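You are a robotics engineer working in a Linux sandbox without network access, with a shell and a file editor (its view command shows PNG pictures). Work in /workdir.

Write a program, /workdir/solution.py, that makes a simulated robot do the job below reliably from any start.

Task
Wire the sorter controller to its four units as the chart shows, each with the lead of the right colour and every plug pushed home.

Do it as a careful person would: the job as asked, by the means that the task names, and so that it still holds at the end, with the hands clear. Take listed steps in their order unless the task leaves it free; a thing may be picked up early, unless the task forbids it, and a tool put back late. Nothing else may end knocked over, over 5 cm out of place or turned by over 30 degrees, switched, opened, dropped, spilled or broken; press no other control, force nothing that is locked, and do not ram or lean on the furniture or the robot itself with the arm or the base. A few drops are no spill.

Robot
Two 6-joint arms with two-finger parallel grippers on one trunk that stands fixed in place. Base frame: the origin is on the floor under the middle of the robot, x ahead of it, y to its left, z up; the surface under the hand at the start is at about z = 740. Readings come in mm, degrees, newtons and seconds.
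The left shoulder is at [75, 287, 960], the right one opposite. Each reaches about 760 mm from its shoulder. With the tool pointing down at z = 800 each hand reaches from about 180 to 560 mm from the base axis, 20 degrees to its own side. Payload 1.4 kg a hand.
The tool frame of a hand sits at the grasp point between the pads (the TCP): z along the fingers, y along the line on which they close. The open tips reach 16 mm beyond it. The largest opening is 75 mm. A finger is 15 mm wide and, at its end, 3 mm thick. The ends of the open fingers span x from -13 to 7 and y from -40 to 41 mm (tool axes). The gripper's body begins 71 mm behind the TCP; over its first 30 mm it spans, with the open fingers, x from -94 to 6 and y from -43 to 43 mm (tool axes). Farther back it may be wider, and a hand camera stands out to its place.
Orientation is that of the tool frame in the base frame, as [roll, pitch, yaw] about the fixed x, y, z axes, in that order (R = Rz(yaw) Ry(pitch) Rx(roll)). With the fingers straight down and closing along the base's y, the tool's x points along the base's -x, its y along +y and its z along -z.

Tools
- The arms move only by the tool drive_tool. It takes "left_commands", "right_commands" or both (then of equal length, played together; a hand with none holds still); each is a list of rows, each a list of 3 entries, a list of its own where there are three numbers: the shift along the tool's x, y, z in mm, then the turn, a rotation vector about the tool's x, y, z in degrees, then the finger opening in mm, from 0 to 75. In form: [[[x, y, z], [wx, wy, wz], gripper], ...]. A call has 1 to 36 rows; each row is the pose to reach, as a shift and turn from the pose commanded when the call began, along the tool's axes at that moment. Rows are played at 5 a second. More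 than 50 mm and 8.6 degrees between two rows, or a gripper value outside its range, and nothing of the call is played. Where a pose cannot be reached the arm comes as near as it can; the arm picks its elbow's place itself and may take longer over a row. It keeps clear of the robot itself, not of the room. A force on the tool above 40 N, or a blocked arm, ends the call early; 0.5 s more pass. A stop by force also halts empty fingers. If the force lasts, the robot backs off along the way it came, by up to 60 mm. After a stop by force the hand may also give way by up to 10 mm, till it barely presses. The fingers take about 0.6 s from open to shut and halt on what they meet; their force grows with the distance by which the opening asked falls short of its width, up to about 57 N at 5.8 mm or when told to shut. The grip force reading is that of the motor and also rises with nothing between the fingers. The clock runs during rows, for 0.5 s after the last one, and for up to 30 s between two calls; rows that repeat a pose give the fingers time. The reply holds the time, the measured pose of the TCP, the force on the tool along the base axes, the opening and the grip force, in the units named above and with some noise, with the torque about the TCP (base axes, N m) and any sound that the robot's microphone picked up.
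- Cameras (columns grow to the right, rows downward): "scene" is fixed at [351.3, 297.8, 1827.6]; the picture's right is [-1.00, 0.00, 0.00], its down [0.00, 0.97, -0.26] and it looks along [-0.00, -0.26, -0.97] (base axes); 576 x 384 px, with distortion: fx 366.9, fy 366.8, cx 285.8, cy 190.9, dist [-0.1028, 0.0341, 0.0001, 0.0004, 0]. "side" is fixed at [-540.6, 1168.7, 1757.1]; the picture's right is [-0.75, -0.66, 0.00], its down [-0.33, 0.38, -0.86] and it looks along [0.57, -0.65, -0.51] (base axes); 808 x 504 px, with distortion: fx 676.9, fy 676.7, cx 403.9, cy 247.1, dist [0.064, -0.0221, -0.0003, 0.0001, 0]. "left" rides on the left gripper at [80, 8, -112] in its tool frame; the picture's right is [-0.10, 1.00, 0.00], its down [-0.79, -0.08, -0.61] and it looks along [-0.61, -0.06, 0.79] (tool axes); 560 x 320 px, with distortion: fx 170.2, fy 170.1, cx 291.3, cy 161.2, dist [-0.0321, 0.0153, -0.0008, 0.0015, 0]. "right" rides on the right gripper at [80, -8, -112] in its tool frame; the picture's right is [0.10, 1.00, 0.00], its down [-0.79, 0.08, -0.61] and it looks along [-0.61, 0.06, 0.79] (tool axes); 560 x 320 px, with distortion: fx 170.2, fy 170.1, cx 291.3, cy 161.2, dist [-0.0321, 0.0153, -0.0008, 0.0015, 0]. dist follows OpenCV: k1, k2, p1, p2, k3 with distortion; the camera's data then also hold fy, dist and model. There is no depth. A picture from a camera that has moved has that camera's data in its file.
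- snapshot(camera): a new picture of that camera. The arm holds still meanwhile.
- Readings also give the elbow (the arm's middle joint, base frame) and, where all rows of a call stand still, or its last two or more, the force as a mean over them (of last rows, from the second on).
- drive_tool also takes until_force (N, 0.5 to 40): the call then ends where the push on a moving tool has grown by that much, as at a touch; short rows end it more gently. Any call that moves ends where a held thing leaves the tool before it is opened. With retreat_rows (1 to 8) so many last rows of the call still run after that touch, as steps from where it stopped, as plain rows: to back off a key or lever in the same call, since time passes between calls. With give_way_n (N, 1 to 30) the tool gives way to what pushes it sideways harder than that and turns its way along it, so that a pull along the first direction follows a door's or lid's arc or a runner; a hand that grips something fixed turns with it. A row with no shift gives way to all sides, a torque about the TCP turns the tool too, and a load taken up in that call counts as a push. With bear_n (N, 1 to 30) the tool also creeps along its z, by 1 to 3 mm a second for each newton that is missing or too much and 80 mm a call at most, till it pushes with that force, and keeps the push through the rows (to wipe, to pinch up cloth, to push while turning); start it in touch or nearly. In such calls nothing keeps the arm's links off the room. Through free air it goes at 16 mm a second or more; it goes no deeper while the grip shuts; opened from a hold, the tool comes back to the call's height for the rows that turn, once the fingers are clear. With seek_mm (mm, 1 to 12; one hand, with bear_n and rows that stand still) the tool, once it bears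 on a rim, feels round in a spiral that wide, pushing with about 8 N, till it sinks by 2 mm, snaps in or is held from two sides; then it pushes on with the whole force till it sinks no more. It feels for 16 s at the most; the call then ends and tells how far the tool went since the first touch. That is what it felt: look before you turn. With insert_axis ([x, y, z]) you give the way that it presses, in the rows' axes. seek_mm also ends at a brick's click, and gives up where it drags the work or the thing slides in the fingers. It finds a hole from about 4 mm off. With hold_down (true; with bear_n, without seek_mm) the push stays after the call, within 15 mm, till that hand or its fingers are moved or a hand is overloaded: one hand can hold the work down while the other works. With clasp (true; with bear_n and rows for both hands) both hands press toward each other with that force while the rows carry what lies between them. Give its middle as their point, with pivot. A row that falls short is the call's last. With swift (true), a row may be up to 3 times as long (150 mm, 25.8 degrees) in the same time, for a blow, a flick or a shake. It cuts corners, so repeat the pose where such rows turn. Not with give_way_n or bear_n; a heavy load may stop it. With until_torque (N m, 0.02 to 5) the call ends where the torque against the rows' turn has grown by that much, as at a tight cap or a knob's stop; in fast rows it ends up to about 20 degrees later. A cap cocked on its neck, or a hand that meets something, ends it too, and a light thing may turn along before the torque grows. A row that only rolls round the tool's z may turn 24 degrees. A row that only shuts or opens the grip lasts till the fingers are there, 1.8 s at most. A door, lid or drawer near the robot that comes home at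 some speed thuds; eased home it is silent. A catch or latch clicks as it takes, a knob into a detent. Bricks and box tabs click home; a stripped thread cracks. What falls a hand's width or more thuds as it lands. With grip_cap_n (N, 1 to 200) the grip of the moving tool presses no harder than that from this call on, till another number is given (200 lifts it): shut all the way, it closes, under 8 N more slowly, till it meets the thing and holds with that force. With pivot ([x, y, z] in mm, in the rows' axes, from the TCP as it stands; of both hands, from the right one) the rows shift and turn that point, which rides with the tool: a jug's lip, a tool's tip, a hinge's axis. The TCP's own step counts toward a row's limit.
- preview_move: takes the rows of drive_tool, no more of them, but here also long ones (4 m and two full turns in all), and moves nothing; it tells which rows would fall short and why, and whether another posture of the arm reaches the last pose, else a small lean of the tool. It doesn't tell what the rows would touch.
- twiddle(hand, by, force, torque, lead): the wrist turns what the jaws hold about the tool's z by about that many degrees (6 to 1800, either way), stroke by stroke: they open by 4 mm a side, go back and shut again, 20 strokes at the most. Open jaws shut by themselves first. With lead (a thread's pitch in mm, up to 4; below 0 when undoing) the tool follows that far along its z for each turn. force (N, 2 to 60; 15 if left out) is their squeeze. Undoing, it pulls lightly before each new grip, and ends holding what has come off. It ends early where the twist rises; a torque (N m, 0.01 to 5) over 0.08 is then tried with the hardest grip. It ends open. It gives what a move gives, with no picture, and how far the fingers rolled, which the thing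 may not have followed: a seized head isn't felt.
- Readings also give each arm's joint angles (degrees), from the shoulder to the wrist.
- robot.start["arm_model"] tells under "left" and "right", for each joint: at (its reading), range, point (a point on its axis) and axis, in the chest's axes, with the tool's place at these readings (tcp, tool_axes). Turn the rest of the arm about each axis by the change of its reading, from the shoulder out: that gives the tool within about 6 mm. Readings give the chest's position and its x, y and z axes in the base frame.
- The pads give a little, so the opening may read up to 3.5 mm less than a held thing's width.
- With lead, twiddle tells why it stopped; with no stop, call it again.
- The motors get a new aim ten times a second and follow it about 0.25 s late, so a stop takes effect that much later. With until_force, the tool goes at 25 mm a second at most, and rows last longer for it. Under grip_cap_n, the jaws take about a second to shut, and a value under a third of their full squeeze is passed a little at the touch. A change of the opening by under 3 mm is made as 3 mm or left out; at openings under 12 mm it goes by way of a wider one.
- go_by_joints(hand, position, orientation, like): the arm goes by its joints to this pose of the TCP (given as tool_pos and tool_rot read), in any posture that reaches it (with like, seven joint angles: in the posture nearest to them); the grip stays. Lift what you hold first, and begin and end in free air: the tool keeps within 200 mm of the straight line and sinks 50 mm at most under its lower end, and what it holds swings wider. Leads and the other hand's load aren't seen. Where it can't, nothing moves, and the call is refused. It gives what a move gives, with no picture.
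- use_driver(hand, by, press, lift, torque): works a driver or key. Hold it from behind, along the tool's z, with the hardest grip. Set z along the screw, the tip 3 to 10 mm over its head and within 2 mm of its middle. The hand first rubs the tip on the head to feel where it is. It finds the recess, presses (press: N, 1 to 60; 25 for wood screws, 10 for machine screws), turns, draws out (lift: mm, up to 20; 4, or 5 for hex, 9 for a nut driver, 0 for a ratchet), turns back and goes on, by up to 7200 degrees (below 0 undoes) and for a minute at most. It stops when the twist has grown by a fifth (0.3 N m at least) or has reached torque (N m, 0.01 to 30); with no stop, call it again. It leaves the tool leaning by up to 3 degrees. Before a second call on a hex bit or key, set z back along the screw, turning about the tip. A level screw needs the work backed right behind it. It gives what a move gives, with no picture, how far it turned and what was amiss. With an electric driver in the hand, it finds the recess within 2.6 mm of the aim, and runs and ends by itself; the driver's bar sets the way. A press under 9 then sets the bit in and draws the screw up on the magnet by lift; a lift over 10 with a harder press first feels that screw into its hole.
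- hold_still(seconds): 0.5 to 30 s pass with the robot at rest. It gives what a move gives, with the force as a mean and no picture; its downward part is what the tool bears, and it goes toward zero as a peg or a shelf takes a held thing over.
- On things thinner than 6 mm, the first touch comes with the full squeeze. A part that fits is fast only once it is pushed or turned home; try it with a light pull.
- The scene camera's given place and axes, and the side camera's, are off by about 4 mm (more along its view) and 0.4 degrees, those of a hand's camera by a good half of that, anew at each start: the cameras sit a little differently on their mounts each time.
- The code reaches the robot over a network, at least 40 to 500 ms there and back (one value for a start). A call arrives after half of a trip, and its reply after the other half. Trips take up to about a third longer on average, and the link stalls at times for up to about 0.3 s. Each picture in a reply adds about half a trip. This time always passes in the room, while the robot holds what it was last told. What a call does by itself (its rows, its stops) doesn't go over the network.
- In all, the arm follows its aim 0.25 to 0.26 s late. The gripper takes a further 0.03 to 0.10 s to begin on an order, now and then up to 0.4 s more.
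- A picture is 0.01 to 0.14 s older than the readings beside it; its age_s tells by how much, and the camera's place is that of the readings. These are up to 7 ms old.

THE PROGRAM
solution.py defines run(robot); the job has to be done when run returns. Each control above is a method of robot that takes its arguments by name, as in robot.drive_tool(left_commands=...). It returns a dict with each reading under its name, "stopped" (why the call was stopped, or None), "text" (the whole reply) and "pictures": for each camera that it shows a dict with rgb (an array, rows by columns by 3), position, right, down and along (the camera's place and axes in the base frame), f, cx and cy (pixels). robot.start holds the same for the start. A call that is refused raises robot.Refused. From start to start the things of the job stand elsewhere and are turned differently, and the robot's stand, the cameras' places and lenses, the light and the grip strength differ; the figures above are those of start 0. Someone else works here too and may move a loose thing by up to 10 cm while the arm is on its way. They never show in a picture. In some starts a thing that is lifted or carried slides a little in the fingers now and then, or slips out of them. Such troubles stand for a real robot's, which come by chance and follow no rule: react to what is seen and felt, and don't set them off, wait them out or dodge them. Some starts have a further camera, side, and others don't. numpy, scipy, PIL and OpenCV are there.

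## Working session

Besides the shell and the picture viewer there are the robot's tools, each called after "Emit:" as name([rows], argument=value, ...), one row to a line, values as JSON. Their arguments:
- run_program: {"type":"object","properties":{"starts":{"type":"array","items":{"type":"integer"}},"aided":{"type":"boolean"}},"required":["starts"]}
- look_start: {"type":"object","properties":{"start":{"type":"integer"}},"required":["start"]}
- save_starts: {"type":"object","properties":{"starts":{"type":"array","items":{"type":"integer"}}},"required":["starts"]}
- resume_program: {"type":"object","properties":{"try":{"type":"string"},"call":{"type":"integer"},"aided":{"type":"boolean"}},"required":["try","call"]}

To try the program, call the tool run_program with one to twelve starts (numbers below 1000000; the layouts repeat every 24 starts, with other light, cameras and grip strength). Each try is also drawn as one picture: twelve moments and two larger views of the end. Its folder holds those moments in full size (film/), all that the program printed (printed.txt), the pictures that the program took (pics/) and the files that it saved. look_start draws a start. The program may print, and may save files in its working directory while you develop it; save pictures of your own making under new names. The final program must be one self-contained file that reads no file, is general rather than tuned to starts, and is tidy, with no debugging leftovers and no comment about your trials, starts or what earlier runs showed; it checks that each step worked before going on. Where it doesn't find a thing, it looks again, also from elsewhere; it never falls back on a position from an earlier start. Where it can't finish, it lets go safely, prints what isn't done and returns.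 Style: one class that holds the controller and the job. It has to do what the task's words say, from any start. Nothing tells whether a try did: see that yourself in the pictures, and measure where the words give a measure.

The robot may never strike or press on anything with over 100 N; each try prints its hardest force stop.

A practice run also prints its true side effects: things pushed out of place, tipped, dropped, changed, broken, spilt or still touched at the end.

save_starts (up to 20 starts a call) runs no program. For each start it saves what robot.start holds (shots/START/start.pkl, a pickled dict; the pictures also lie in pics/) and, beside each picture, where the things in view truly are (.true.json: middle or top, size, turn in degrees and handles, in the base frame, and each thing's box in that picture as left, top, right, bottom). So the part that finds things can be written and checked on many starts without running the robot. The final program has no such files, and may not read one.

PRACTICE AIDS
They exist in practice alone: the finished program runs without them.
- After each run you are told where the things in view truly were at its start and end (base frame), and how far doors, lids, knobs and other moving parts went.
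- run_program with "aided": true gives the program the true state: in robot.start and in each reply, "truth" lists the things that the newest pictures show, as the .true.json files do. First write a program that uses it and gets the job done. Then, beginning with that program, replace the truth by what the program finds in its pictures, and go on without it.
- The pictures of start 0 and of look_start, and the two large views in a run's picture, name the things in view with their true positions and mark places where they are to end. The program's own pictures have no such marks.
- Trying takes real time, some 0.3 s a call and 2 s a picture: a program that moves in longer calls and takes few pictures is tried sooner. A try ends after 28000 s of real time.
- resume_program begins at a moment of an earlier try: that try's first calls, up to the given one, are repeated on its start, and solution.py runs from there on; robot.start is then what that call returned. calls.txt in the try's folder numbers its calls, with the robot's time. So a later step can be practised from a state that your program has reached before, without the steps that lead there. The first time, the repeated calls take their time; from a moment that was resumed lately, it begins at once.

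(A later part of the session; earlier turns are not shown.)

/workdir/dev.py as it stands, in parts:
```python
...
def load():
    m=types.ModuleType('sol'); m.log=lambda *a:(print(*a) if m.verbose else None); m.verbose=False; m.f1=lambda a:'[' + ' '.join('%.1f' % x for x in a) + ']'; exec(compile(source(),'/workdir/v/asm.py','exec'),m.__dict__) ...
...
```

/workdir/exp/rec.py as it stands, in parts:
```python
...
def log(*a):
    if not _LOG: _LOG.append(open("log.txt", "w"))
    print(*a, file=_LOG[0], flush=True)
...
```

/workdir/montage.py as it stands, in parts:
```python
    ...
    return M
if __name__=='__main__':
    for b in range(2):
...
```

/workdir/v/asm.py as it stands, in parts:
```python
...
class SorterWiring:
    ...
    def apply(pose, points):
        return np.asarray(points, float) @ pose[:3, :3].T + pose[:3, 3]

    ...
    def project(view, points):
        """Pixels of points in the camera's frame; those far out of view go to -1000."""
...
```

```bash
cd /workdir && cat t_thr.py; cat sm.py; cat t_gap.py; cat t_plan.py; cat mkres.py; cat show2.py; cat src/90* 2>/dev/null; cat mk.py
```

```text
"""colour of other leads round the plug in the picture after the grip"""
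from views import *
import sys,re
out=[]
for run in runs(*sys.argv[1:]):
    L=open(f'runs/{run}/log.txt').read().splitlines(); want={}
    for i,l in enumerate(L):
        w=l.split()
        if len(w)>2 and w[1]=='pick':
            sock=L[i-1].split()[3]; j=next((k for k in range(i+1,len(L)) if '==' in L[k]),len(L)); B=L[i:j]
            g=[x for x in B if ' grip ' in x]
            tr=[np.abs([float(y) for y in re.findall(r'\[([^\]]*)\]',x)[0].split()]).max() for x in B if ' trim ' in x]
            if g: want[int(g[0].split()[0])]=(sock,tr[0] if tr else -1,[x.split()[2] for x in B if ' shut ' in x][-1])
    G={n:v for n,t,v in notes(run) if t=='grip'}
    for J,v in views(run,lambda n,t,w:n in want):
        sock,tr,w=want[v.n]; c=J.colour_of(sock)
        rgb=np.uint8(255*v.rgb[100:230,205:355]); 
        out.append(dict(run=run,n=v.n,sock=sock,trim=tr,w=w,rgb=np.uint8(255*v.rgb[60:230,205:375]),pose=np.linalg.inv(v.pose)@G[v.n],focus=v.focus,centre=v.centre,dist=v.dist,
           cols={k:np.uint8(255*v.colours[k][60:230,205:375]) for k in S.CHART},colour=c,boxes=v.boxes[60:230,205:375]))
pickle.dump(out,open('v/thr.pkl','wb')); print(len(out))
"""short account of runs"""
import sys,re,glob,numpy as np
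for pat in sys.argv[1:]:
  for f in sorted(glob.glob(f'runs/{pat}/log.txt')):
    out=[]
    for l in open(f):
        w=l.split()
        if '==' in l: out.append(f"\n {w[0]} {' '.join(w[2:-1]).replace('connect ','')}:")
        elif w[0]=='END' or 'Traceback' in l or 'Error' in l: out.append('\n'+l.strip())
        elif len(w)<2: pass
        elif w[1]=='pick':
            d=eval(l[l.index('{'):l.index('}')+1]); out.append(d['hand'][0]+(str([d[k] for k in('tilt','slant','opening','aside','roll')]).replace(' ','') if (d['tilt'],d['slant'],d['opening'],d['roll'])!=(38,1,34,0) else '')+('X' if d.get('crossed',float(w[-1])>.05) else '')+('' if not d.get('creep') else 'c' if d['creep']>0 else 'b'))
        elif w[1]=='shut': out.append('w'+w[2])
        elif w[1]=='grip':
            p=float(re.findall(r'\[([^\]]*)\]',l)[1].split()[1])
            if abs(p)>4: out.append('pitch%d'%p)
        elif w[1]=='sweep': out.append('SWEEP'+('' if float(w[2])>1.5 else '-'))
        elif w[1]=='feel': out.append('f')
        elif w[1]=='push': out.append('p'+w[2]+('r' if w[3] not in('0','0.0') and w[3][0]!='[' else '')+('!' if 'snap' in l else ''))
        elif w[1]=='STOP': out.append('STOP('+' '.join(w[2:])[:28]+')')
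        elif w[1]=='heard' and 'snap' not in l: out.append('HEARD('+' '.join(w[2:])[:24]+')')
        elif w[1] in('haul','no'): out.append(' '.join(w[1:4]))
        elif w[1]=='pinch': out.append('pinch'+w[2])
        elif w[1]=='put': out.append('put'+','.join(w[3:5]).replace('.0',''))
        elif w[1]=='seat' and (float(w[3])>1.2 or float(w[4])<.5 or float(w[5])<-.1): out.append('seat'+','.join(w[2:6]))
    t=' '.join(out); t=re.sub(r'\n (\d+) (\w+): (\w)(\S*) w1[345]\.\d( f)+( p2\d)* p(\d+)! (?=\n)',r'\1\2\4 ok, ',t)
    print(f.split('/')[1],t)
from dev import *
import sys,re
m=load(); S=m.SorterWiring; J=S.__new__(S)
def gap(socket,pose):
    toward = sum(J.SOCKETS[end] - J.SOCKETS[socket] for end in J.CHART[J.colour_of(socket)])
    aside = np.linspace(0, min(abs(toward), 200), 50)
    course = np.c_[-np.interp(aside, *J.SAG), J.SOCKETS[socket] + np.sign(toward) * aside]
    d=np.linalg.norm(course - J.apply(pose, J.GRIP)[:2], axis=1); i=d.argmin()
    return d[i]*np.sign(J.apply(pose, J.GRIP)[0]-course[i,0]),aside[i]
out=[]
for pat in sys.argv[1:]:
  for f in sorted(glob.glob(f'runs/{pat}/log.txt')):
    L=open(f).read().splitlines(); seated=set()
    for i,l in enumerate(L):
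        w=l.split()
        if len(w)>2 and w[1]=='seat':
            (seated.add if float(w[5])>-.5 else seated.discard)(w[2])
        if len(w)>2 and w[1]=='pick':
            sock=L[i-1].split()[3]; j=next((k for k in range(i+1,len(L)) if '==' in L[k]),len(L)); B=L[i:j]
            fo=[x for x in B if ' follow ' in x]
            if not fo: continue
            g=re.findall(r'\[([^\]]*)\]',fo[0]); p=J.pose([float(x) for x in g[0].split()],float(g[1].split()[0]))
            gs=sorted([(*gap(s,p),s) for s in seated if J.colour_of(s)!=J.colour_of(sock)],key=lambda g:abs(g[0]))
            mi=[float(re.findall(r'\[([^\]]*)\]',x)[0].split()[2]) for x in B if ' miss ' in x]
            tr=[np.abs([float(y) for y in re.findall(r'\[([^\]]*)\]',x)[0].split()]).max() for x in B if ' trim ' in x]
            sh=[x.split()[2] for x in B if ' shut ' in x]
            out.append((abs(gs[0][0]) if gs else 999,f.split('/')[1][4:],w[0],sock,p[:2,3].round(),gs[0] if gs else None,float(w[-1]),mi[:1],sh,tr[:1]))
out.sort(key=lambda o:o[0])
for o in out:
    if o[0]<34 or o[6]>.07 or (o[7] and o[7][0]>4): print(o[1],o[2],o[3],o[4],'%s gap %d aside %d'%(o[5][2],o[5][0],o[5][1]) if o[5] else '-','X%.2f'%o[6] if o[6]>.07 else '','miss',*o[7],'w',*o[8],'trim',*['%.0f'%t for t in o[9]])
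print(len(out))
"""dry run of the order of work on the true layouts"""
from lay import *
import time
for k in range(24):
    J=layout(k); J.crossed=lambda p:0; out=[]; t0=time.time()
    for h in J.HANDS: J.arms[h].parked=h=='left'
    while J.open_sockets() and len(out)<16:
        s,go=J.next_step(); p=J.plug_for(s); g=J.plan_grasp(p,s); J.shifts[s]+=not go
        above=[o for o in J.seated if J.lane_gap(o,p.pose)<(26 if g else 45)]
        if above: out.append('UNPLUG'+above[0]); break
        h=g.hand if g else J.HANDS[int(p.pose[1,3]<0)]
        for hh in J.HANDS: J.arms[hh].parked=hh!=h
        tag=''
        if g:
            J.reading=dict(J.reading); J.reading[h+'_width']=14
            grip=np.linalg.inv(J.grasp_pose(p.pose,g))@p.pose; go=go and J.suits(h,grip,s); tag=h[0]+('' if (g.tilt,g.slant,g.opening,g.roll)==(38,1,34,0) else f'[{g.tilt},{g.slant},{g.opening},{g.roll}]')
        if g and go: J.seated[s]=0; J.loose[p.colour]=[q for q in J.loose[p.colour] if q is not p]; out.append(s[:3]+tag)
        else:
            p.pose=J.free_spot(p,s,h,max(20,g.tilt) if g else 12); out.append(('*' if g else 'HAUL')+s[:3]+tag+'(%d,%d)'%tuple(p.pose[:2,3]))
    print(k,*out,'%.0fs'%(time.time()-t0))
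"""mkres.py RUN:CALL:SOCKET ... : a solution.py that, resumed at one of these moments, handles that socket once"""
import sys,re,os
from t_truth import row_of
cases=[]
for a in sys.argv[1:]:
    run,n,s=a.split(':'); t=[float(l.split()[1]) for l in open(f'runs/{run}/calls.txt') if l.split()[0]==n][0]
    cases.append((t,[float(x) for x in row_of(run)[:2]],s))
open('exp/res.py','w').write(f'''def run(robot):
    J = SorterWiring(Recorder(robot))
    t, row, socket = min({cases}, key=lambda c: abs(c[0] - robot.start["t"]))
    J.row = J.pose((*row, 740))
    try:
        for y in (240, -240, 0): J.inspect(y)
        J.latched = set(J.seated)
        if socket == "ALL": J.fill_sockets()
        for s in socket.split(",") if socket != "ALL" else ():
            if s[0] == "+": J.push_again(s[1:])
            else: J.handle(s, J.locate(s), True)
        log("END", J.seated)
    except Exception:
        log(_tb.format_exc()); raise
''')
os.system('python3 mk.py res'); print(cases)
"""show2.py RUN:n,n,n ... : crops of the hand pictures of several runs"""
from show import *
ims=[]
for a in sys.argv[1:]:
    run,ns=a.split(':'); R=records(run)
    for n in ns.split(','):
        k=next(k for k in range(int(n),0,-1) if R[k][0]=='snapshot'); ims.append(crop(R[k][2],k,2.2,(100,240,190,370)))
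cv2.imwrite('/workdir/v/a.png',mont(ims,4))
"""build solution.py: no argument = final (debug lines stripped), else with the recorder and exp/ARG.py"""
import sys, dev
s=dev.source()
if len(sys.argv)>1:
    s+=open('exp/rec.py').read()+open(f'exp/{sys.argv[1]}.py').read()
else:
    s=''.join(l for l in s.splitlines(True) if not l.rstrip().endswith('# dbg'))+open('exp/final.py').read()
compile(s,'solution.py','exec'); open('solution.py','w').write(s); print(len(s.splitlines()),'lines')
```

```bash
cd /workdir && cat > t_thr2.py <<'EOF'
"""score the post-grip crops"""
from dev import *
import pickle,sys
from types import SimpleNamespace as N
from montage import *
m=load(); S=m.SorterWiring; J=S.__new__(S)
D=pickle.load(open('v/thr.pkl','rb'))
def px(d,pts):
    v=N(focus=d['focus'],centre=d['centre'],dist=d['dist'])
    return J.project(v,J.apply(d['pose'],pts))-(205,60)
def others(d):
    return np.max([d['cols'][c] for c in d['cols'] if c!=d['colour']],0)*(d['boxes']==0)/255.
if __name__=='__main__':
    D.sort(key=lambda d:-d['trim'])
    print([(d['run'][4:],d['n'],d['sock'],d['trim'],d['w']) for d in D[:24]])
    print(np.percentile([d['trim'] for d in D if d['trim']>=0],[50,75,90,95,98]))
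    ims=[]
    for d in D[:20]:
        im=cv2.resize(d['rgb'][::-1,::-1,::-1],None,fx=2,fy=2,interpolation=cv2.INTER_CUBIC)
        cv2.putText(im,f"{d['run'][:3]}_{d['run'][9:]}:{d['n']} {d['sock']} t{d['trim']:.0f} w{d['w']}",(3,14),0,0.45,(255,0,255),1)
        ims.append(im)
    rows=[np.hstack(ims[i:i+5]) for i in range(0,20,5)]
    cv2.imwrite('v/a.png',np.vstack(rows))
EOF
cat montage.py | head -20; python3 t_thr2.py
```

```text
import cv2, numpy as np, sys, os
def mont(ims, cols):
    h=max(i.shape[0] for i in ims); w=max(i.shape[1] for i in ims)
    rows=(len(ims)+cols-1)//cols
    M=np.zeros((rows*h,cols*w,3),np.uint8)
    for k,i in enumerate(ims):
        M[k//cols*h:k//cols*h+i.shape[0],k%cols*w:k%cols*w+i.shape[1]]=i
    return M
if __name__=='__main__':
    for b in range(2):
        ims=[]
        for s in range(b*6,b*6+6):
            im=cv2.imread(f'shots/{s}/pics/000_scene.png'); cv2.putText(im,str(s),(5,20),0,0.7,(0,0,255),2); ims.append(im)
        cv2.imwrite(f'v/scene{b}.png',mont(ims,3))
import glob,pickle
def L(run,n,flip=True):
    r=f'{run:03d}_*' if isinstance(run,int) else run; f=glob.glob(f'runs/{r}/snap_{n:03d}*.pkl')[0]
    c,p=list(pickle.load(open(f,'rb'))['pictures'].items())[0]
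    im=p['rgb'][...,::-1]
    return (im[::-1,::-1] if c in('left','right') and flip else im).copy()
[('start34', 107, 'D', np.float64(24.4), '14.9'), ('start55', 75, 'A', np.float64(11.7), '14.9'), ('start55', 241, 'A', np.float64(6.0), '14.6'), ('start30', 104, 'A', np.float64(4.9), '16.8'), ('start55', 157, 'A', np.float64(4.5), '14.6'), ('start31', 204, 'GATES', np.float64(4.2), '16.0'), ('start41', 284, 'C', np.float64(3.6), '15.2'), ('start34', 269, 'GATES', np.float64(2.9), '14.9'), ('start55', 352, 'A', np.float64(2.5), '14.6'), ('start23', 22, 'A', np.float64(2.3), '16.9'), ('start40', 99, 'B', np.float64(2.2), '14.8'), ('start44', 315, 'B', np.float64(2.1), '15.2'), ('start60', 75, 'D', np.float64(2.1), '15.0'), ('start44', 128, 'D', np.float64(2.0), '15.2'), ('start49', 168, 'BELT', np.float64(1.9), '14.7'), ('start23', 24, 'A', np.float64(1.8), '14.8'), ('start53', 168, 'C', np.float64(1.8), '14.8'), ('start62', 23, 'B', np.float64(1.8), '15.1'), ('start33', 208, 'GATES', np.float64(1.7), '15.2'), ('start39', 253, 'BELT', np.float64(1.7), '15.0'), ('start65', 63, 'B', np.float64(1.7), '14.8'), ('start24', 211, 'A', np.float64(1.6), '15.0'), ('start33', 130, 'C', np.float64(1.6), '14.8'), ('start25', 161, 'GATES', np.float64(1.5), '14.8')]
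[0.7  1.   1.5  1.81 3.64]
```

View /workdir/v/a.png

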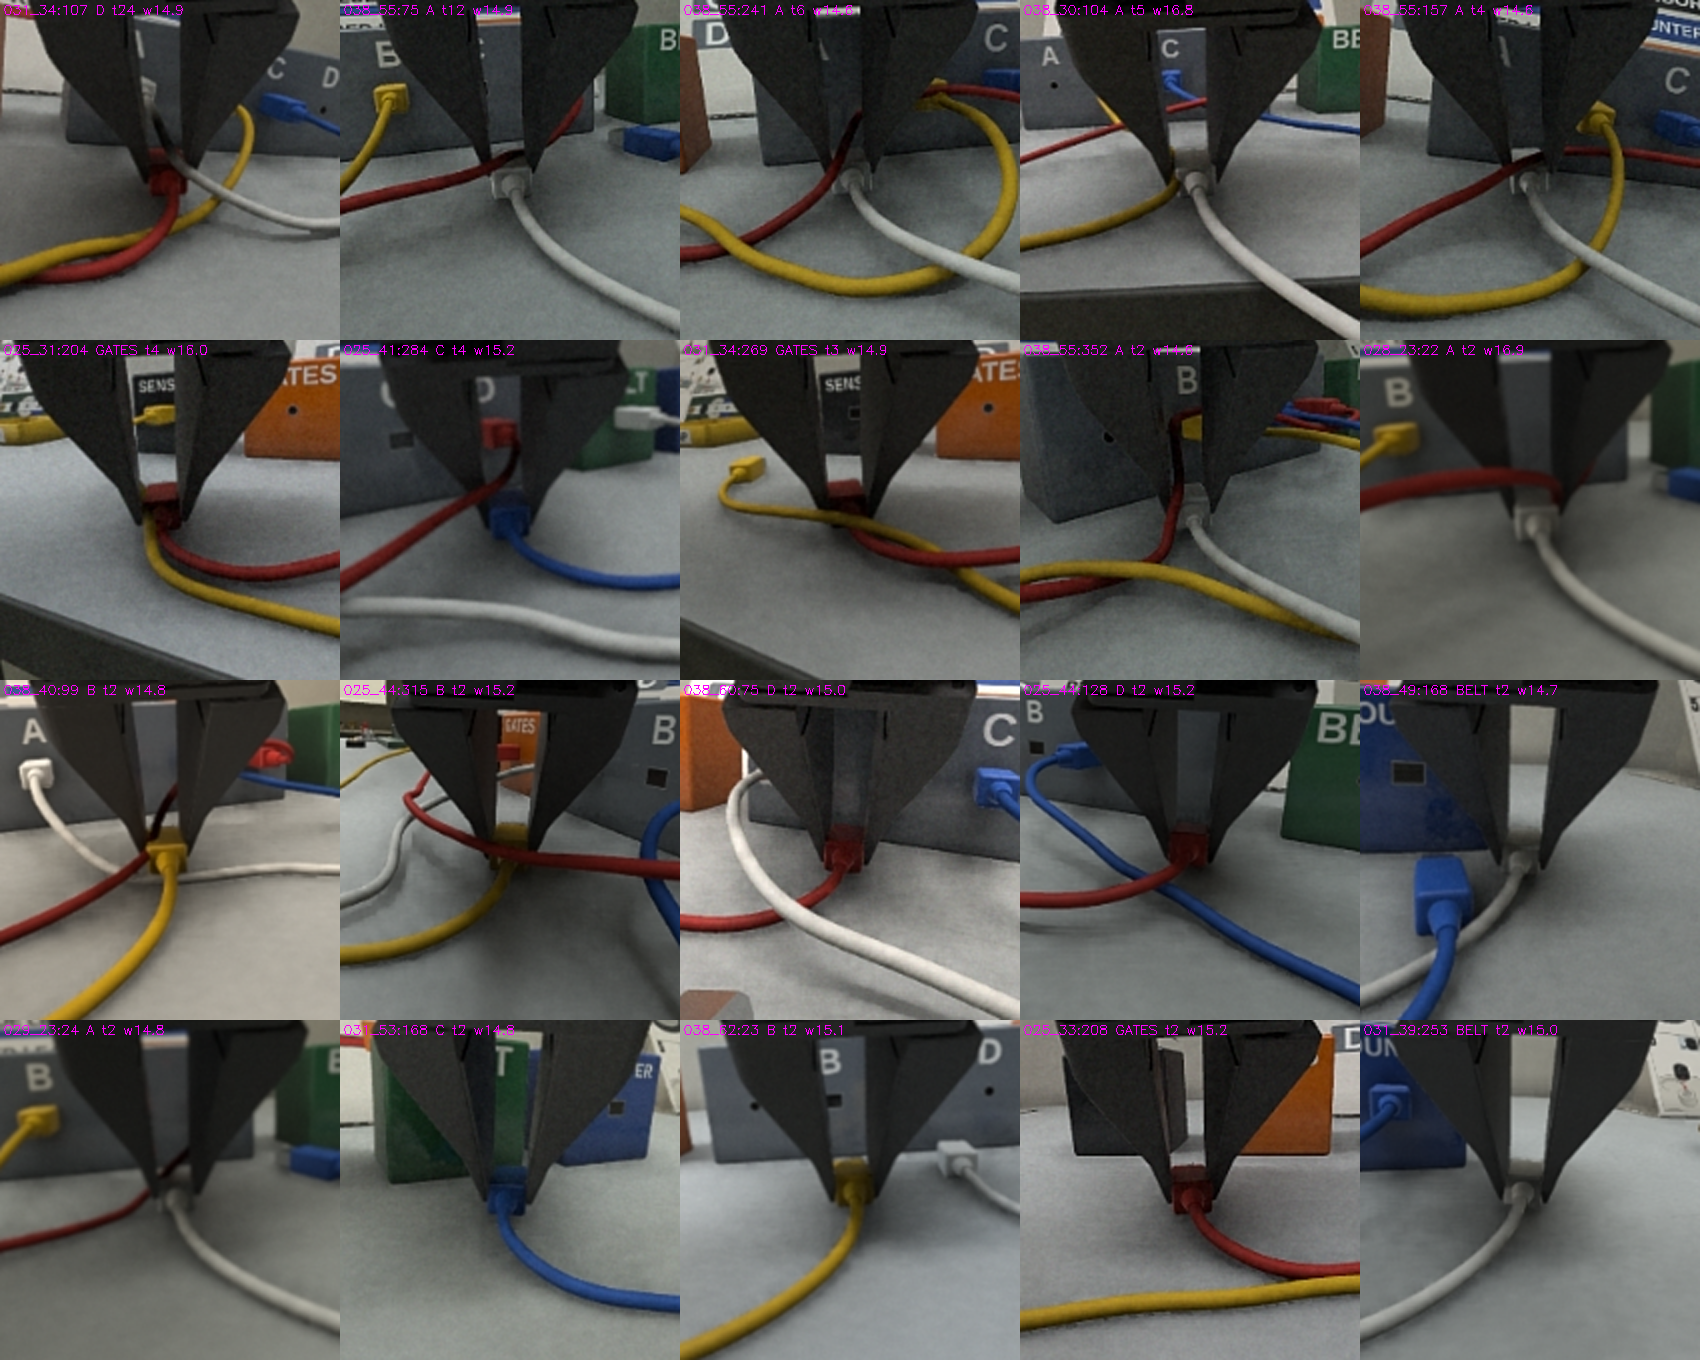

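```bash
cd /workdir && cat lay.py && python3 t_gap.py '025*' '031*' '038*' | head -70
```

```text
"""the 24 layouts with the true plugs as the program's knowledge"""
from dev import *
from t_truth import plugs,rows
import json
m=load(); S=m.SorterWiring
def layout(k):
    st=pickle.load(open(f'shots/{k}/start.pkl','rb')); J=S(Fake(st)); J.row=S.pose((rows[k][0],rows[k][1],740))
    T=[]
    for cam in('scene','side','left','right'):
        p=f'shots/{k}/pics/000_{cam}.true.json'
        if os.path.exists(p):
            j=json.load(open(p)); T+=j if isinstance(j,list) else j.get('things',j.get('truth'))
    for c,f,a,p in plugs({'truth':T},rows[k]):
        if all(np.linalg.norm(q.pose[:3,3]-f)>5 for q in J.loose[c]): J.loose[c].append(types.SimpleNamespace(colour=c,pose=S.pose(f,a,p),score=2,view=None,covered=0,shifts=0))
    return J
if __name__=='__main__':
  for k in range(24):
    J=layout(k); out=[]
    for s in S.SOCKETS:
        p=J.plug_for(s)
        if p is None: out.append(s+' unknown'); continue
        plan=J.plan_grasp(p); g=J.grasp_pose(p.pose); h,e=J.best_hand(g,J.grasp_pose(J.socket_pose(s)))
        if plan is None or e<8 or plan[0]<34 or abs(S.angles(p.pose)[1])>4: out.append('%s(%d,%d,%d,%d|%d) %s c%.0f e%.0f'%(s,*p.pose[:3,3],*S.angles(p.pose)[:2],plan,J.clearance(g,26),e))
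    print(k,*out,sep='  ')
start60 181 GATES [-96. 232.] B gap 0 aside 195  miss 0.6 w 15.2 trim 0
start59 76 D [-74.  84.] B gap -1 aside 53  miss 0.5 w 15.2 trim
start41 109 C [ -97. -119.] A gap -1 aside 200  miss 7.5 w trim
start41 190 C [ -97. -119.] A gap -2 aside 200  miss 6.9 w trim
start24 196 A [-49.  22.] B gap 2 aside 8 X0.38 miss -2.3 w 15.0 trim 2
start41 123 C [ -98. -119.] A gap -2 aside 200  miss 7.1 w trim
start36 163 GATES [-96. 235.] B gap 2 aside 200  miss 2.9 w 15.1 trim 1
start34 92 D [-47.  65.] A gap -2 aside 8 X0.32 miss 4.2 w 14.9 trim 24
start27 229 GATES [-94. 232.] B gap 2 aside 195  miss 2.5 w 15.4 trim 1
start68 82 C [-85. -85.] A gap 2 aside 155 X0.10 miss 3.1 w 15.1 trim 0
start65 129 C [ -98. -120.] A gap -3 aside 200  miss 3.4 w 15.1 trim 0
start40 86 B [-75.  19.] A gap -3 aside 53 X0.19 miss 5.4 w 14.8 trim 2
start35 80 D [-75.  83.] B gap -3 aside 53  miss 2.1 w 14.8 trim
start44 72 C [-84. -86.] A gap 3 aside 155 X0.08 miss 5.6 w 0.0 trim
start26 77 D [-71.  94.] B gap 3 aside 69  miss 0.1 w 14.8 trim 1
start42 120 A [-87. 160.] B gap -4 aside 130  miss 1.4 w 15.1 trim 1
start44 302 B [-76.  42.] A gap 4 aside 48  miss 3.0 w 15.2 trim 2
start51 188 GATES [-93. 235.] B gap 5 aside 195  miss 1.9 w 15.2 trim 1
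start45 63 D [-81.  87.] B gap -5 aside 69 X0.12 miss 7.7 w 14.7 trim 0
start68 188 GATES [-90. 230.] B gap 6 aside 195  miss 2.1 w 15.1 trim 1
start44 202 B [-96.  14.] GATES gap -6 aside 171 X0.43 miss 12.3 w trim
start40 126 GATES [-96. 194.] B gap -6 aside 163  miss 1.3 w 15.2 trim 0
start33 121 C [-74. 134.] B gap 6 aside 110  miss 0.1 w 14.8 trim 2
start26 174 GATES [-103.  228.] B gap -7 aside 195  miss -0.1 w 15.1 trim 1
start30 63 D [-58.  66.] B gap 7 aside 32  miss 4.6 w 14.8 trim 1
start46 179 GATES [-86. 231.] SENSOR gap -8 aside 69  miss 1.7 w 15.0 trim 1
start49 119 D [-70. 109.] B gap 9 aside 89  miss 1.5 w 15.2 trim 1
start43 168 GATES [-93. 245.] B gap 9 aside 200  miss 0.9 w 15.1 trim 0
start38 205 GATES [-86. 229.] B gap 9 aside 191  miss 4.1 w 14.8 trim 1
start55 62 A [-62. -23.] D gap 10 aside 53 X0.25 miss 3.5 w 14.9 trim 12
start31 66 A [-61. -23.] D gap 10 aside 53 X0.17 miss 5.8 w 14.8 trim 0
start57 213 GATES [-85. 232.] B gap 11 aside 195  miss 2.5 w 15.2 trim 1
start47 70 A [-54. -36.] D gap 12 aside 36 X0.25 miss 7.2 w 15.0 trim 0
start41 272 C [-43. -60.] D gap 13 aside 16 X0.24 miss 3.3 w 15.2 trim 4
start42 143 GATES [-80. 225.] B gap 14 aside 191  miss 1.1 w 14.9 trim 0
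start44 271 B [-110.   22.] BELT gap -14 aside 200 X0.23 miss 3.6 w 2.2 trim
start47 161 GATES [-107.  212.] B gap -14 aside 183  miss 2.2 w 14.8 trim 1
start27 126 D [-62. 110.] B gap 15 aside 85  miss 1.3 w 15.4 trim 1
start51 80 D [-61. 110.] B gap 15 aside 85  miss 1.6 w 15.2 trim 1
start55 185 GATES [-120.  229.] B gap -17 aside 187  miss -0.4 w 14.9 trim 0
start29 260 C [-58.  -1.] D gap 17 aside 69 X0.17 miss -1.9 w 1.8 trim
start29 110 GATES [-118.  238.] B gap -18 aside 200  miss 0.8 w 15.0 trim 0
start37 145 GATES [-78. 233.] B gap 18 aside 195  miss 0.4 w 15.2 trim 1
start37 83 D [-46.  61.] B gap 18 aside 28 X0.10 miss 1.8 w 15.2 trim 1
start32 37 C [-48.  28.] A gap 18 aside 36  miss 0.2 w 14.8 trim 1
start67 186 GATES [-77. 239.] B gap 21 aside 200  miss 2.5 w 15.2 trim 1
start48 104 C [-48. -34.] D gap 21 aside 40 X0.13 miss 9.3 w 14.7 trim 0
start41 81 D [-61. -62.] A gap 22 aside 134  miss 3.3 w 15.2 trim 0
start34 255 GATES [-122.  233.] B gap -23 aside 200  miss 0.7 w 14.9 trim 3
start33 199 GATES [-71. 225.] B gap 23 aside 187  miss 0.6 w 15.2 trim 2
start37 121 A [-98. -18.] D gap -23 aside 61  miss -0.8 w 15.2 trim 1
start34 42 B [-40.  38.] A gap 24 aside 28 X0.08 miss 4.0 w 14.9 trim 1
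start65 106 D [-57. -54.] A gap 25 aside 122  miss 0.8 w 15.1 trim 1
start45 166 GATES [-69. 226.] B gap 25 aside 187  miss 3.7 w 14.9 trim 0
start48 187 GATES [-64. 203.] B gap 26 aside 171  miss 0.8 w 15.0 trim 1
start47 138 A [-43.  79.] B gap 26 aside 44  miss 1.0 w 15.0 trim 1
start46 88 D [-47.  93.] B gap 26 aside 53 X0.13 miss 2.7 w 15.3 trim 0
start24 119 GATES [-68. 235.] B gap 28 aside 195  miss -1.2 w 15.1 trim 1
start33 94 A [-45. -11.] D gap 28 aside 53 X0.14 miss 2.8 w 14.8 trim 0
start24 92 C [-104.   -6.] D gap -28 aside 69  miss 1.0 w 15.2 trim 1
start42 96 D [-42.  81.] B gap 28 aside 44 X0.13 miss 0.9 w 15.1 trim 1
start25 152 GATES [-64. 222.] B gap 29 aside 187  miss 1.5 w 14.8 trim 2
start27 360 BELT [-127.  125.] D gap -29 aside 200  miss 2.4 w 19.8 trim
start34 173 D [-34. -70.] C gap 29 aside 16 X0.14 miss 5.9 w 15.2 trim 0
start46 156 A [-100.  -29.] D gap -30 aside 48  miss 2.5 w 15.0 trim 1
start55 141 A [-25.  58.] B gap 30 aside 4  miss 5.7 w 14.6 trim 4
start39 174 GATES [-121.  197.] B gap -30 aside 171  miss 1.6 w 15.0 trim 0
start43 215 BELT [-126. -216.] C gap -31 aside 200  miss 1.0 w 15.1 trim 1
start28 150 A [-99. -35.] D gap -31 aside 48  miss 2.4 w 15.0 trim 1
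start55 343 A [-31.  48.] B gap 31 aside 4  miss -0.1 w 14.6 trim 2
```

```bash
cd /workdir && time python3 t_plan.py 2>&1 | grep -v suits
```

```text
0 HAULC(-28,-125) Br Dr Ar[38,1,30,-12] Cr COUr BELr GATl SENl 1s
1 Bl HAULCOU(-28,-345) Al Cl Dl GATl SENl COUr BELr 2s
2 *BELr[38,0,34,0](-28,-415) Br Cr Dr Ar COUr BELr GATl SENl 1s
3 *Al[3,0,34,0](-45,-110) Cl Bl Al Dl COUr[31,0,34,0] BELr[38,0,34,0] GATl SENl[38,0,34,0] 3s
4 *BELr[12,0,34,0](-28,-425) Br[38,1,30,0] Cr Dr[38,1,30,0] Ar GATl[31,0,34,0] SENl COUr BELr 2s
5 HAULC(-28,-130) Cr Bl Dl Al GATl BELr COUr SENl 1s
6 Cl Bl Dl Al GATl SENl COUr BELr 1s
7 Bl Dl Al Cr COUr BELr[31,0,34,0] GATl SENl 1s
8 *GATl(-28,360) Al Cl Bl[38,0,34,0] Dl GATl SENl COUr BELr 1s
9 *Bl[12,0,34,0](-28,30) *Cl[12,0,34,0](-45,-110) Bl Dl Al Cr COUr[38,0,34,0] BELr GATl SENl 3s
10 Dr Al Bl[38,1,30,0] Cr BELr COUr GATl SENl 1s
11 *SENl(-28,400) Cl[31,0,34,0] Bl[38,1,30,0] *Dl(-28,120) Al Dl GATl[38,0,34,0] SENl COUr BELr 2s
12 Al Cr Dr Bl GATl SENl COUr BELr 1s
13 *GATl[38,1,34,-12](-28,345) Cr[38,0,34,0] Bl Dl Al GATl SENl COUr BELr 1s
14 *GATl[38,1,34,12](-28,360) Bl Al Cr Dl GATl SENl COUr[38,1,30,0] BELr 1s
15 *Bl[3,0,34,0](-28,140) *BELr[38,1,30,12](-28,-360) Cr Dr Al Bl COUr[38,0,34,0] BELr GATl SENl[38,0,34,0] 3s
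16 Dr Cr Bl Al GATl SENl BELr COUr 1s
17 *Dl[12,0,34,0](-28,-70) Al Bl Dl Cl SENl GATl BELr COUr 2s
18 *BELr(-28,-420) *Ar(-28,140) Cr Br Dr Al GATl SENl COUr BELr 2s
19 *BELr[38,0,34,0](-28,-420) Br Dr Al Cr COUr BELr GATl[38,1,30,0] SENl 2s
20 *Dr(-28,120) Bl Al Cl Dl GATl SENl COUr BELr 1s
21 Cr Br Dr Ar COUr BELr GATl SENl 1s
22 Bl *GATl[38,1,34,-12](-28,350) *Dl(-28,120) Al Cr Dl GATl SENl COUr BELr 2s
23 Bl Dl[38,1,26,0] Al Cr COUr BELr GATl SENl 1s
real	0m36.744s
user	0m36.550s
sys	0m0.111s
```

```bash
cd /workdir && python3 - <<'EOF'
import glob,numpy as np
out={}
for f in glob.glob('runs/*/log.txt'):
    s=f.split('/')[1].split('start')[1]
    for l in open(f):
        w=l.split()
        if len(w)>3 and w[1]=='shut' and 14<float(w[2])<15.9: out.setdefault(s,[]).append((float(w[2]),float(w[3])))
r=sorted((np.median([x[0] for x in v]),np.median([x[1] for x in v]),max(x[0] for x in v),s) for s,v in out.items() if len(v)>4)
print([(round(a,2),round(b),c,s) for a,b,c,s in [(float(a),float(b),c,s) for a,b,c,s in r]])
EOF
python3 sm.py '038_start30' '038_start55'
```

```text
038_start30 16B ok, 39C ok, 63DX ok, 
 91 A: l SWEEP w16.8 f f p22 p27 seatA,2.4,0.80,0.87 
 118 push again A: w14.8 p22 p27 p31 seatA,1.6,0.83,0.37 
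 132 push again A: w15.2 p22 p27 p31 seatA,1.8,0.86,0.35 
 146 unplug A: w15.2 p-14 put[-28,75 seatA,-0.2,0.26,-1.00 
 165 A: l 
 171 A: lX 177GATES ok, 
 208 A: l[38,1,30,2,0] w15.2 f p22 p27 seatA,3.1,0.76,0.77 
 232 push again A: w14.8 p22 p27 p31 seatA,2.9,0.83,0.76 
 246 push again A: w14.8 p22 STOP(stopped in row 10 (left hand) p27 p16 STOP(stopped in row 10 (left hand) p31 p16 seatA,5.2,0.73,0.54 265SENSOR[38,1,30,0,0] ok, 291COUNTER[38,1,30,0,0] ok, 
 315 BELT: r w15.2 f p22! seatA,5.6,0.91,-0.56 seatA,6.2,0.73,-0.49 seatA,5.8,0.87,-0.34 
END 611.9 ['A'] Counter({'A': 5}) Counter({'B': 0, 'C': 0, 'D': 0, 'A': 0, 'GATES': 0, 'SENSOR': 0, 'COUNTER': 0, 'BELT': 0})
038_start55 14B ok, 37D ok, 
 62 A: lX w14.9 f f f f f f f f f f put[-28,75 
 104 C: r w14.9 f p22 p27! seatD,2.9,0.77,1.00 
 126 push again D: w14.9 p22 
 141 A: l[38,1,30,0,-12] SWEEP- w14.6 pitch-8 f f f f f pitch-7 f f f f f put[-28,75 185GATES ok, 208SENSOR ok, 
 232 A: l w14.6 pitch-5 f f f f f f f f p22 f f p22 put[-28,75 272COUNTER ok, 
 296 A: l w14.9 STOP(stopped in row 6 (left hand)) 
 312 BELT: r STOP(stopped in row 1 (right hand) w15.1 f p22! 343A[38,1,26,2,0] ok, 
END 704.0 [] Counter({'A': 4}) Counter({'B': 0, 'D': 0, 'A': 0, 'C': 0, 'GATES': 0, 'SENSOR': 0, 'COUNTER': 0, 'BELT': 0})Traceback (most recent call last):
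  File "<stdin>", line 7, in <module>
ValueError: could not convert string to float: 'tip'
```

```bash
cd /workdir && python3 - <<'EOF'
import glob,numpy as np
out={}
for f in glob.glob('runs/*/log.txt'):
    s=f.split('/')[1].split('start')[1]
    for l in open(f):
        w=l.split()
        try:
            if len(w)>3 and w[1]=='shut' and 14<float(w[2])<15.9: out.setdefault(s,[]).append((float(w[2]),float(w[3])))
        except ValueError: pass
r=sorted((np.median([x[0] for x in v]),np.median([x[1] for x in v]),max(x[0] for x in v),s) for s,v in out.items() if len(v)>4)
print([(round(a,2),round(b),c,s) for a,b,c,s in [(float(a),float(b),c,s) for a,b,c,s in r]])
EOF
python3 sm.py '02[0-9]*' '03*' | grep -B1 "push again" | cut -c1-170
```

```text
[(14.7, 57, 15.2, '16'), (14.8, 51, 15.1, '26'), (14.8, 53, 15.2, '37'), (14.8, 53, 15.1, '13'), (14.8, 54, 15.2, '5'), (14.8, 54, 15.2, '32'), (14.8, 54, 15.2, '53'), (14.8, 56, 14.9, '1'), (14.8, 56, 15.1, '25'), (14.8, 57, 15.2, '31'), (14.8, 57, 15.0, '28'), (14.8, 57, 15.2, '33'), (14.8, 58, 15.1, '35'), (14.8, 59, 15.0, '23'), (14.8, 59, 15.2, '17'), (14.8, 59, 15.0, '47'), (14.9, 51, 15.1, '22'), (14.9, 57, 15.1, '55'), (14.9, 57, 15.0, '48'), (14.9, 57, 15.2, '34'), (14.9, 57, 15.1, '45'), (14.9, 59, 15.1, '12'), (15.0, 50, 15.1, '6'), (15.0, 51, 15.3, '46'), (15.0, 54, 15.0, '29'), (15.0, 55, 15.0, '38'), (15.0, 55, 15.0, '14'), (15.0, 56, 15.2, '49'), (15.0, 57, 15.2, '57'), (15.0, 57, 15.2, '9'), (15.0, 57, 15.3, '0'), (15.0, 57, 15.3, '10'), (15.0, 58, 15.1, '11'), (15.0, 58, 15.2, '59'), (15.0, 59, 15.0, '39'), (15.0, 59, 15.2, '60'), (15.05, 54, 15.2, '44'), (15.05, 57, 15.2, '24'), (15.05, 59, 15.2, '15'), (15.1, 51, 15.1, '3'), (15.1, 53, 15.1, '42'), (15.1, 53, 15.1, '18'), (15.1, 54, 15.1, '8'), (15.1, 54,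 15.1, '43'), (15.1, 54, 15.2, '20'), (15.1, 54, 15.1, '68'), (15.1, 55, 15.1, '62'), (15.1, 57, 15.1, '7'), (15.1, 57, 15.3, '4'), (15.1, 59, 15.1, '36'), (15.1, 59, 15.1, '65'), (15.2, 50, 15.2, '30'), (15.2, 51, 15.2, '2'), (15.2, 51, 15.2, '51'), (15.2, 54, 15.2, '67'), (15.2, 57, 15.4, '21'), (15.2, 57, 15.2, '40'), (15.2, 59, 15.2, '41'), (15.4, 51, 15.4, '27')]
 116 B: l w14.8 f p22 p27 seatB,2.4,0.76,1.00 
 138 push again B: w14.8 p22! 152GATES ok, 175SENSOR ok, 208COUNTER ok, 235BELT[38,1,30,0,12] ok, 
--
 150 COUNTER: r[38,0,34,0,0] w15.0 f p22 p27 seatCOUNTER,1.5,0.91,0.00 
 177 push again COUNTER: w15.4 p22! 
--
 135 D: lXc w14.8 f p22! seatC,2.8,0.77,1.00 
 158 push again C: w14.8 p22 176SENSOR ok, 
--
 84 C: rXc w15.0 f p22 p27 seatC,4.4,0.85,1.00 
 110 push again C: w15.0 p22! 
--
 198 SENSOR: l[38,0,34,0,0] STOP(stopped in row 7 (left hand)) w15.0 f f f p22 p27 
 228 push again SENSOR: w15.0 p22 p27! 244BELT ok, 
--
 196 BELT: r[38,1,26,-2,0] w14.9 f p22! seatBELT,1.3,0.86,1.00 
 217 push again BELT: w14.9 p22 233COUNTER ok, 
--
 254 COUNTER: r w15.3 f p22 p27 seatCOUNTER,5.2,0.92,0.00 
 277 push again COUNTER: w15.3 p22! 
--
 93 SENSOR: l[38,1,34,0,-12] w14.8 pitch-7 f f p22 p27 
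 120 push again SENSOR: w15.2 p22 p27! 135A ok, 159C ok, 183GATESX ok, 211COUNTER ok, 
--
 54 B: l w14.8 pitch-10 f f p22 p27 seatB,7.6,0.79,1.00 
 77 push again B: w14.8 p22 p27 p31 seatB,5.9,0.82,1.00 
 91 push again B: w15.1 p22 p27! 106D ok, 129C ok, 157SENSOR ok, 181GATES ok, 214BELT ok, 238COUNTER ok, 
--
 213 SENSOR: l w14.9 f f f p22 p27 
 241 push again SENSOR: w15.1 p22! 
--
 91 A: l SWEEP w16.8 f f p22 p27 seatA,2.4,0.80,0.87 
 118 push again A: w14.8 p22 p27 p31 seatA,1.6,0.83,0.37 
 132 push again A: w15.2 p22 p27 p31 seatA,1.8,0.86,0.35 
--
 208 A: l[38,1,30,2,0] w15.2 f p22 p27 seatA,3.1,0.76,0.77 
 232 push again A: w14.8 p22 p27 p31 seatA,2.9,0.83,0.76 
 246 push again A: w14.8 p22 STOP(stopped in row 10 (left hand) p27 p16 STOP(stopped in row 10 (left hand) p31 p16 seatA,5.2,0.73,0.54 265SENSOR[38,1,30,0,0] ok, 291COUNT
--
 131 SENSOR: l[38,0,34,0,0] w14.8 f f p22 p27 
 154 push again SENSOR: w14.8 p22! 
 169 COUNTER: r STOP(stopped in row 7 (right hand) SWEEP w15.1 pitch-8 f f f p22 f p22 p27 seatCOUNTER,7.3,0.90,0.00 
 206 push again COUNTER: w14.8 p22 p27 p31 seatCOUNTER,5.3,0.86,0.00 
 220 push again COUNTER: w14.8 p22 p27! 237BELT ok, 
--
 83 D: lX w15.2 pitch15 f p22 p27 seatD,4.3,0.80,1.00 
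 106 push again D: w15.2 p22! 121A[38,0,34,0,0] ok, 145GATES ok, 174SENSOR ok, 
 198 COUNTER: r[38,1,30,2,0] w15.2 f f p22 p27 
 221 push again COUNTER: w14.8 p22! 235BELT ok, 
--
 86 B: lX SWEEP w14.8 pitch4 f p22 p27 seatB,5.9,0.82,1.00 
 112 push again B: w14.8 p22! 126GATES ok, 150SENSOR ok, 175BELT ok, 198COUNTER ok, 
--
 211 SENSOR: l w15.0 f p22! seatD,1.3,0.85,1.00 
 240 push again D: w14.7 p22 seatSENSOR,-0.5,0.47,1.00 
--
 83 C: l[38,1,30,-2,0] w15.0 f p22 p27 seatC,4.2,0.88,1.00 
 105 push again C: w15.0 p22! 119D ok, 159BELT[38,1,30,-2,0] ok, 182COUNTER ok, 206GATES ok, 229SENSOR ok, 
--
 104 C: r w14.9 f p22 p27! seatD,2.9,0.77,1.00 
 126 push again D: w14.9 p22 
--
 128 D: lX w14.8 f p22! seatC,2.0,0.72,1.00 
 149 push again C: w14.8 p22 
--
 120 COUNTER: r w15.0 f p22 p27 seatCOUNTER,1.4,0.80,0.00 
 142 push again COUNTER: w15.1 p22! 156BELT ok, 181GATES ok, 
 206 SENSOR: l w14.9 pitch5 f f f p22 p27 seatSENSOR,5.3,0.64,1.00 
 230 push again SENSOR: w14.6 p22 p27 p31 
 244 push again SENSOR: w14.6 p22! 
```

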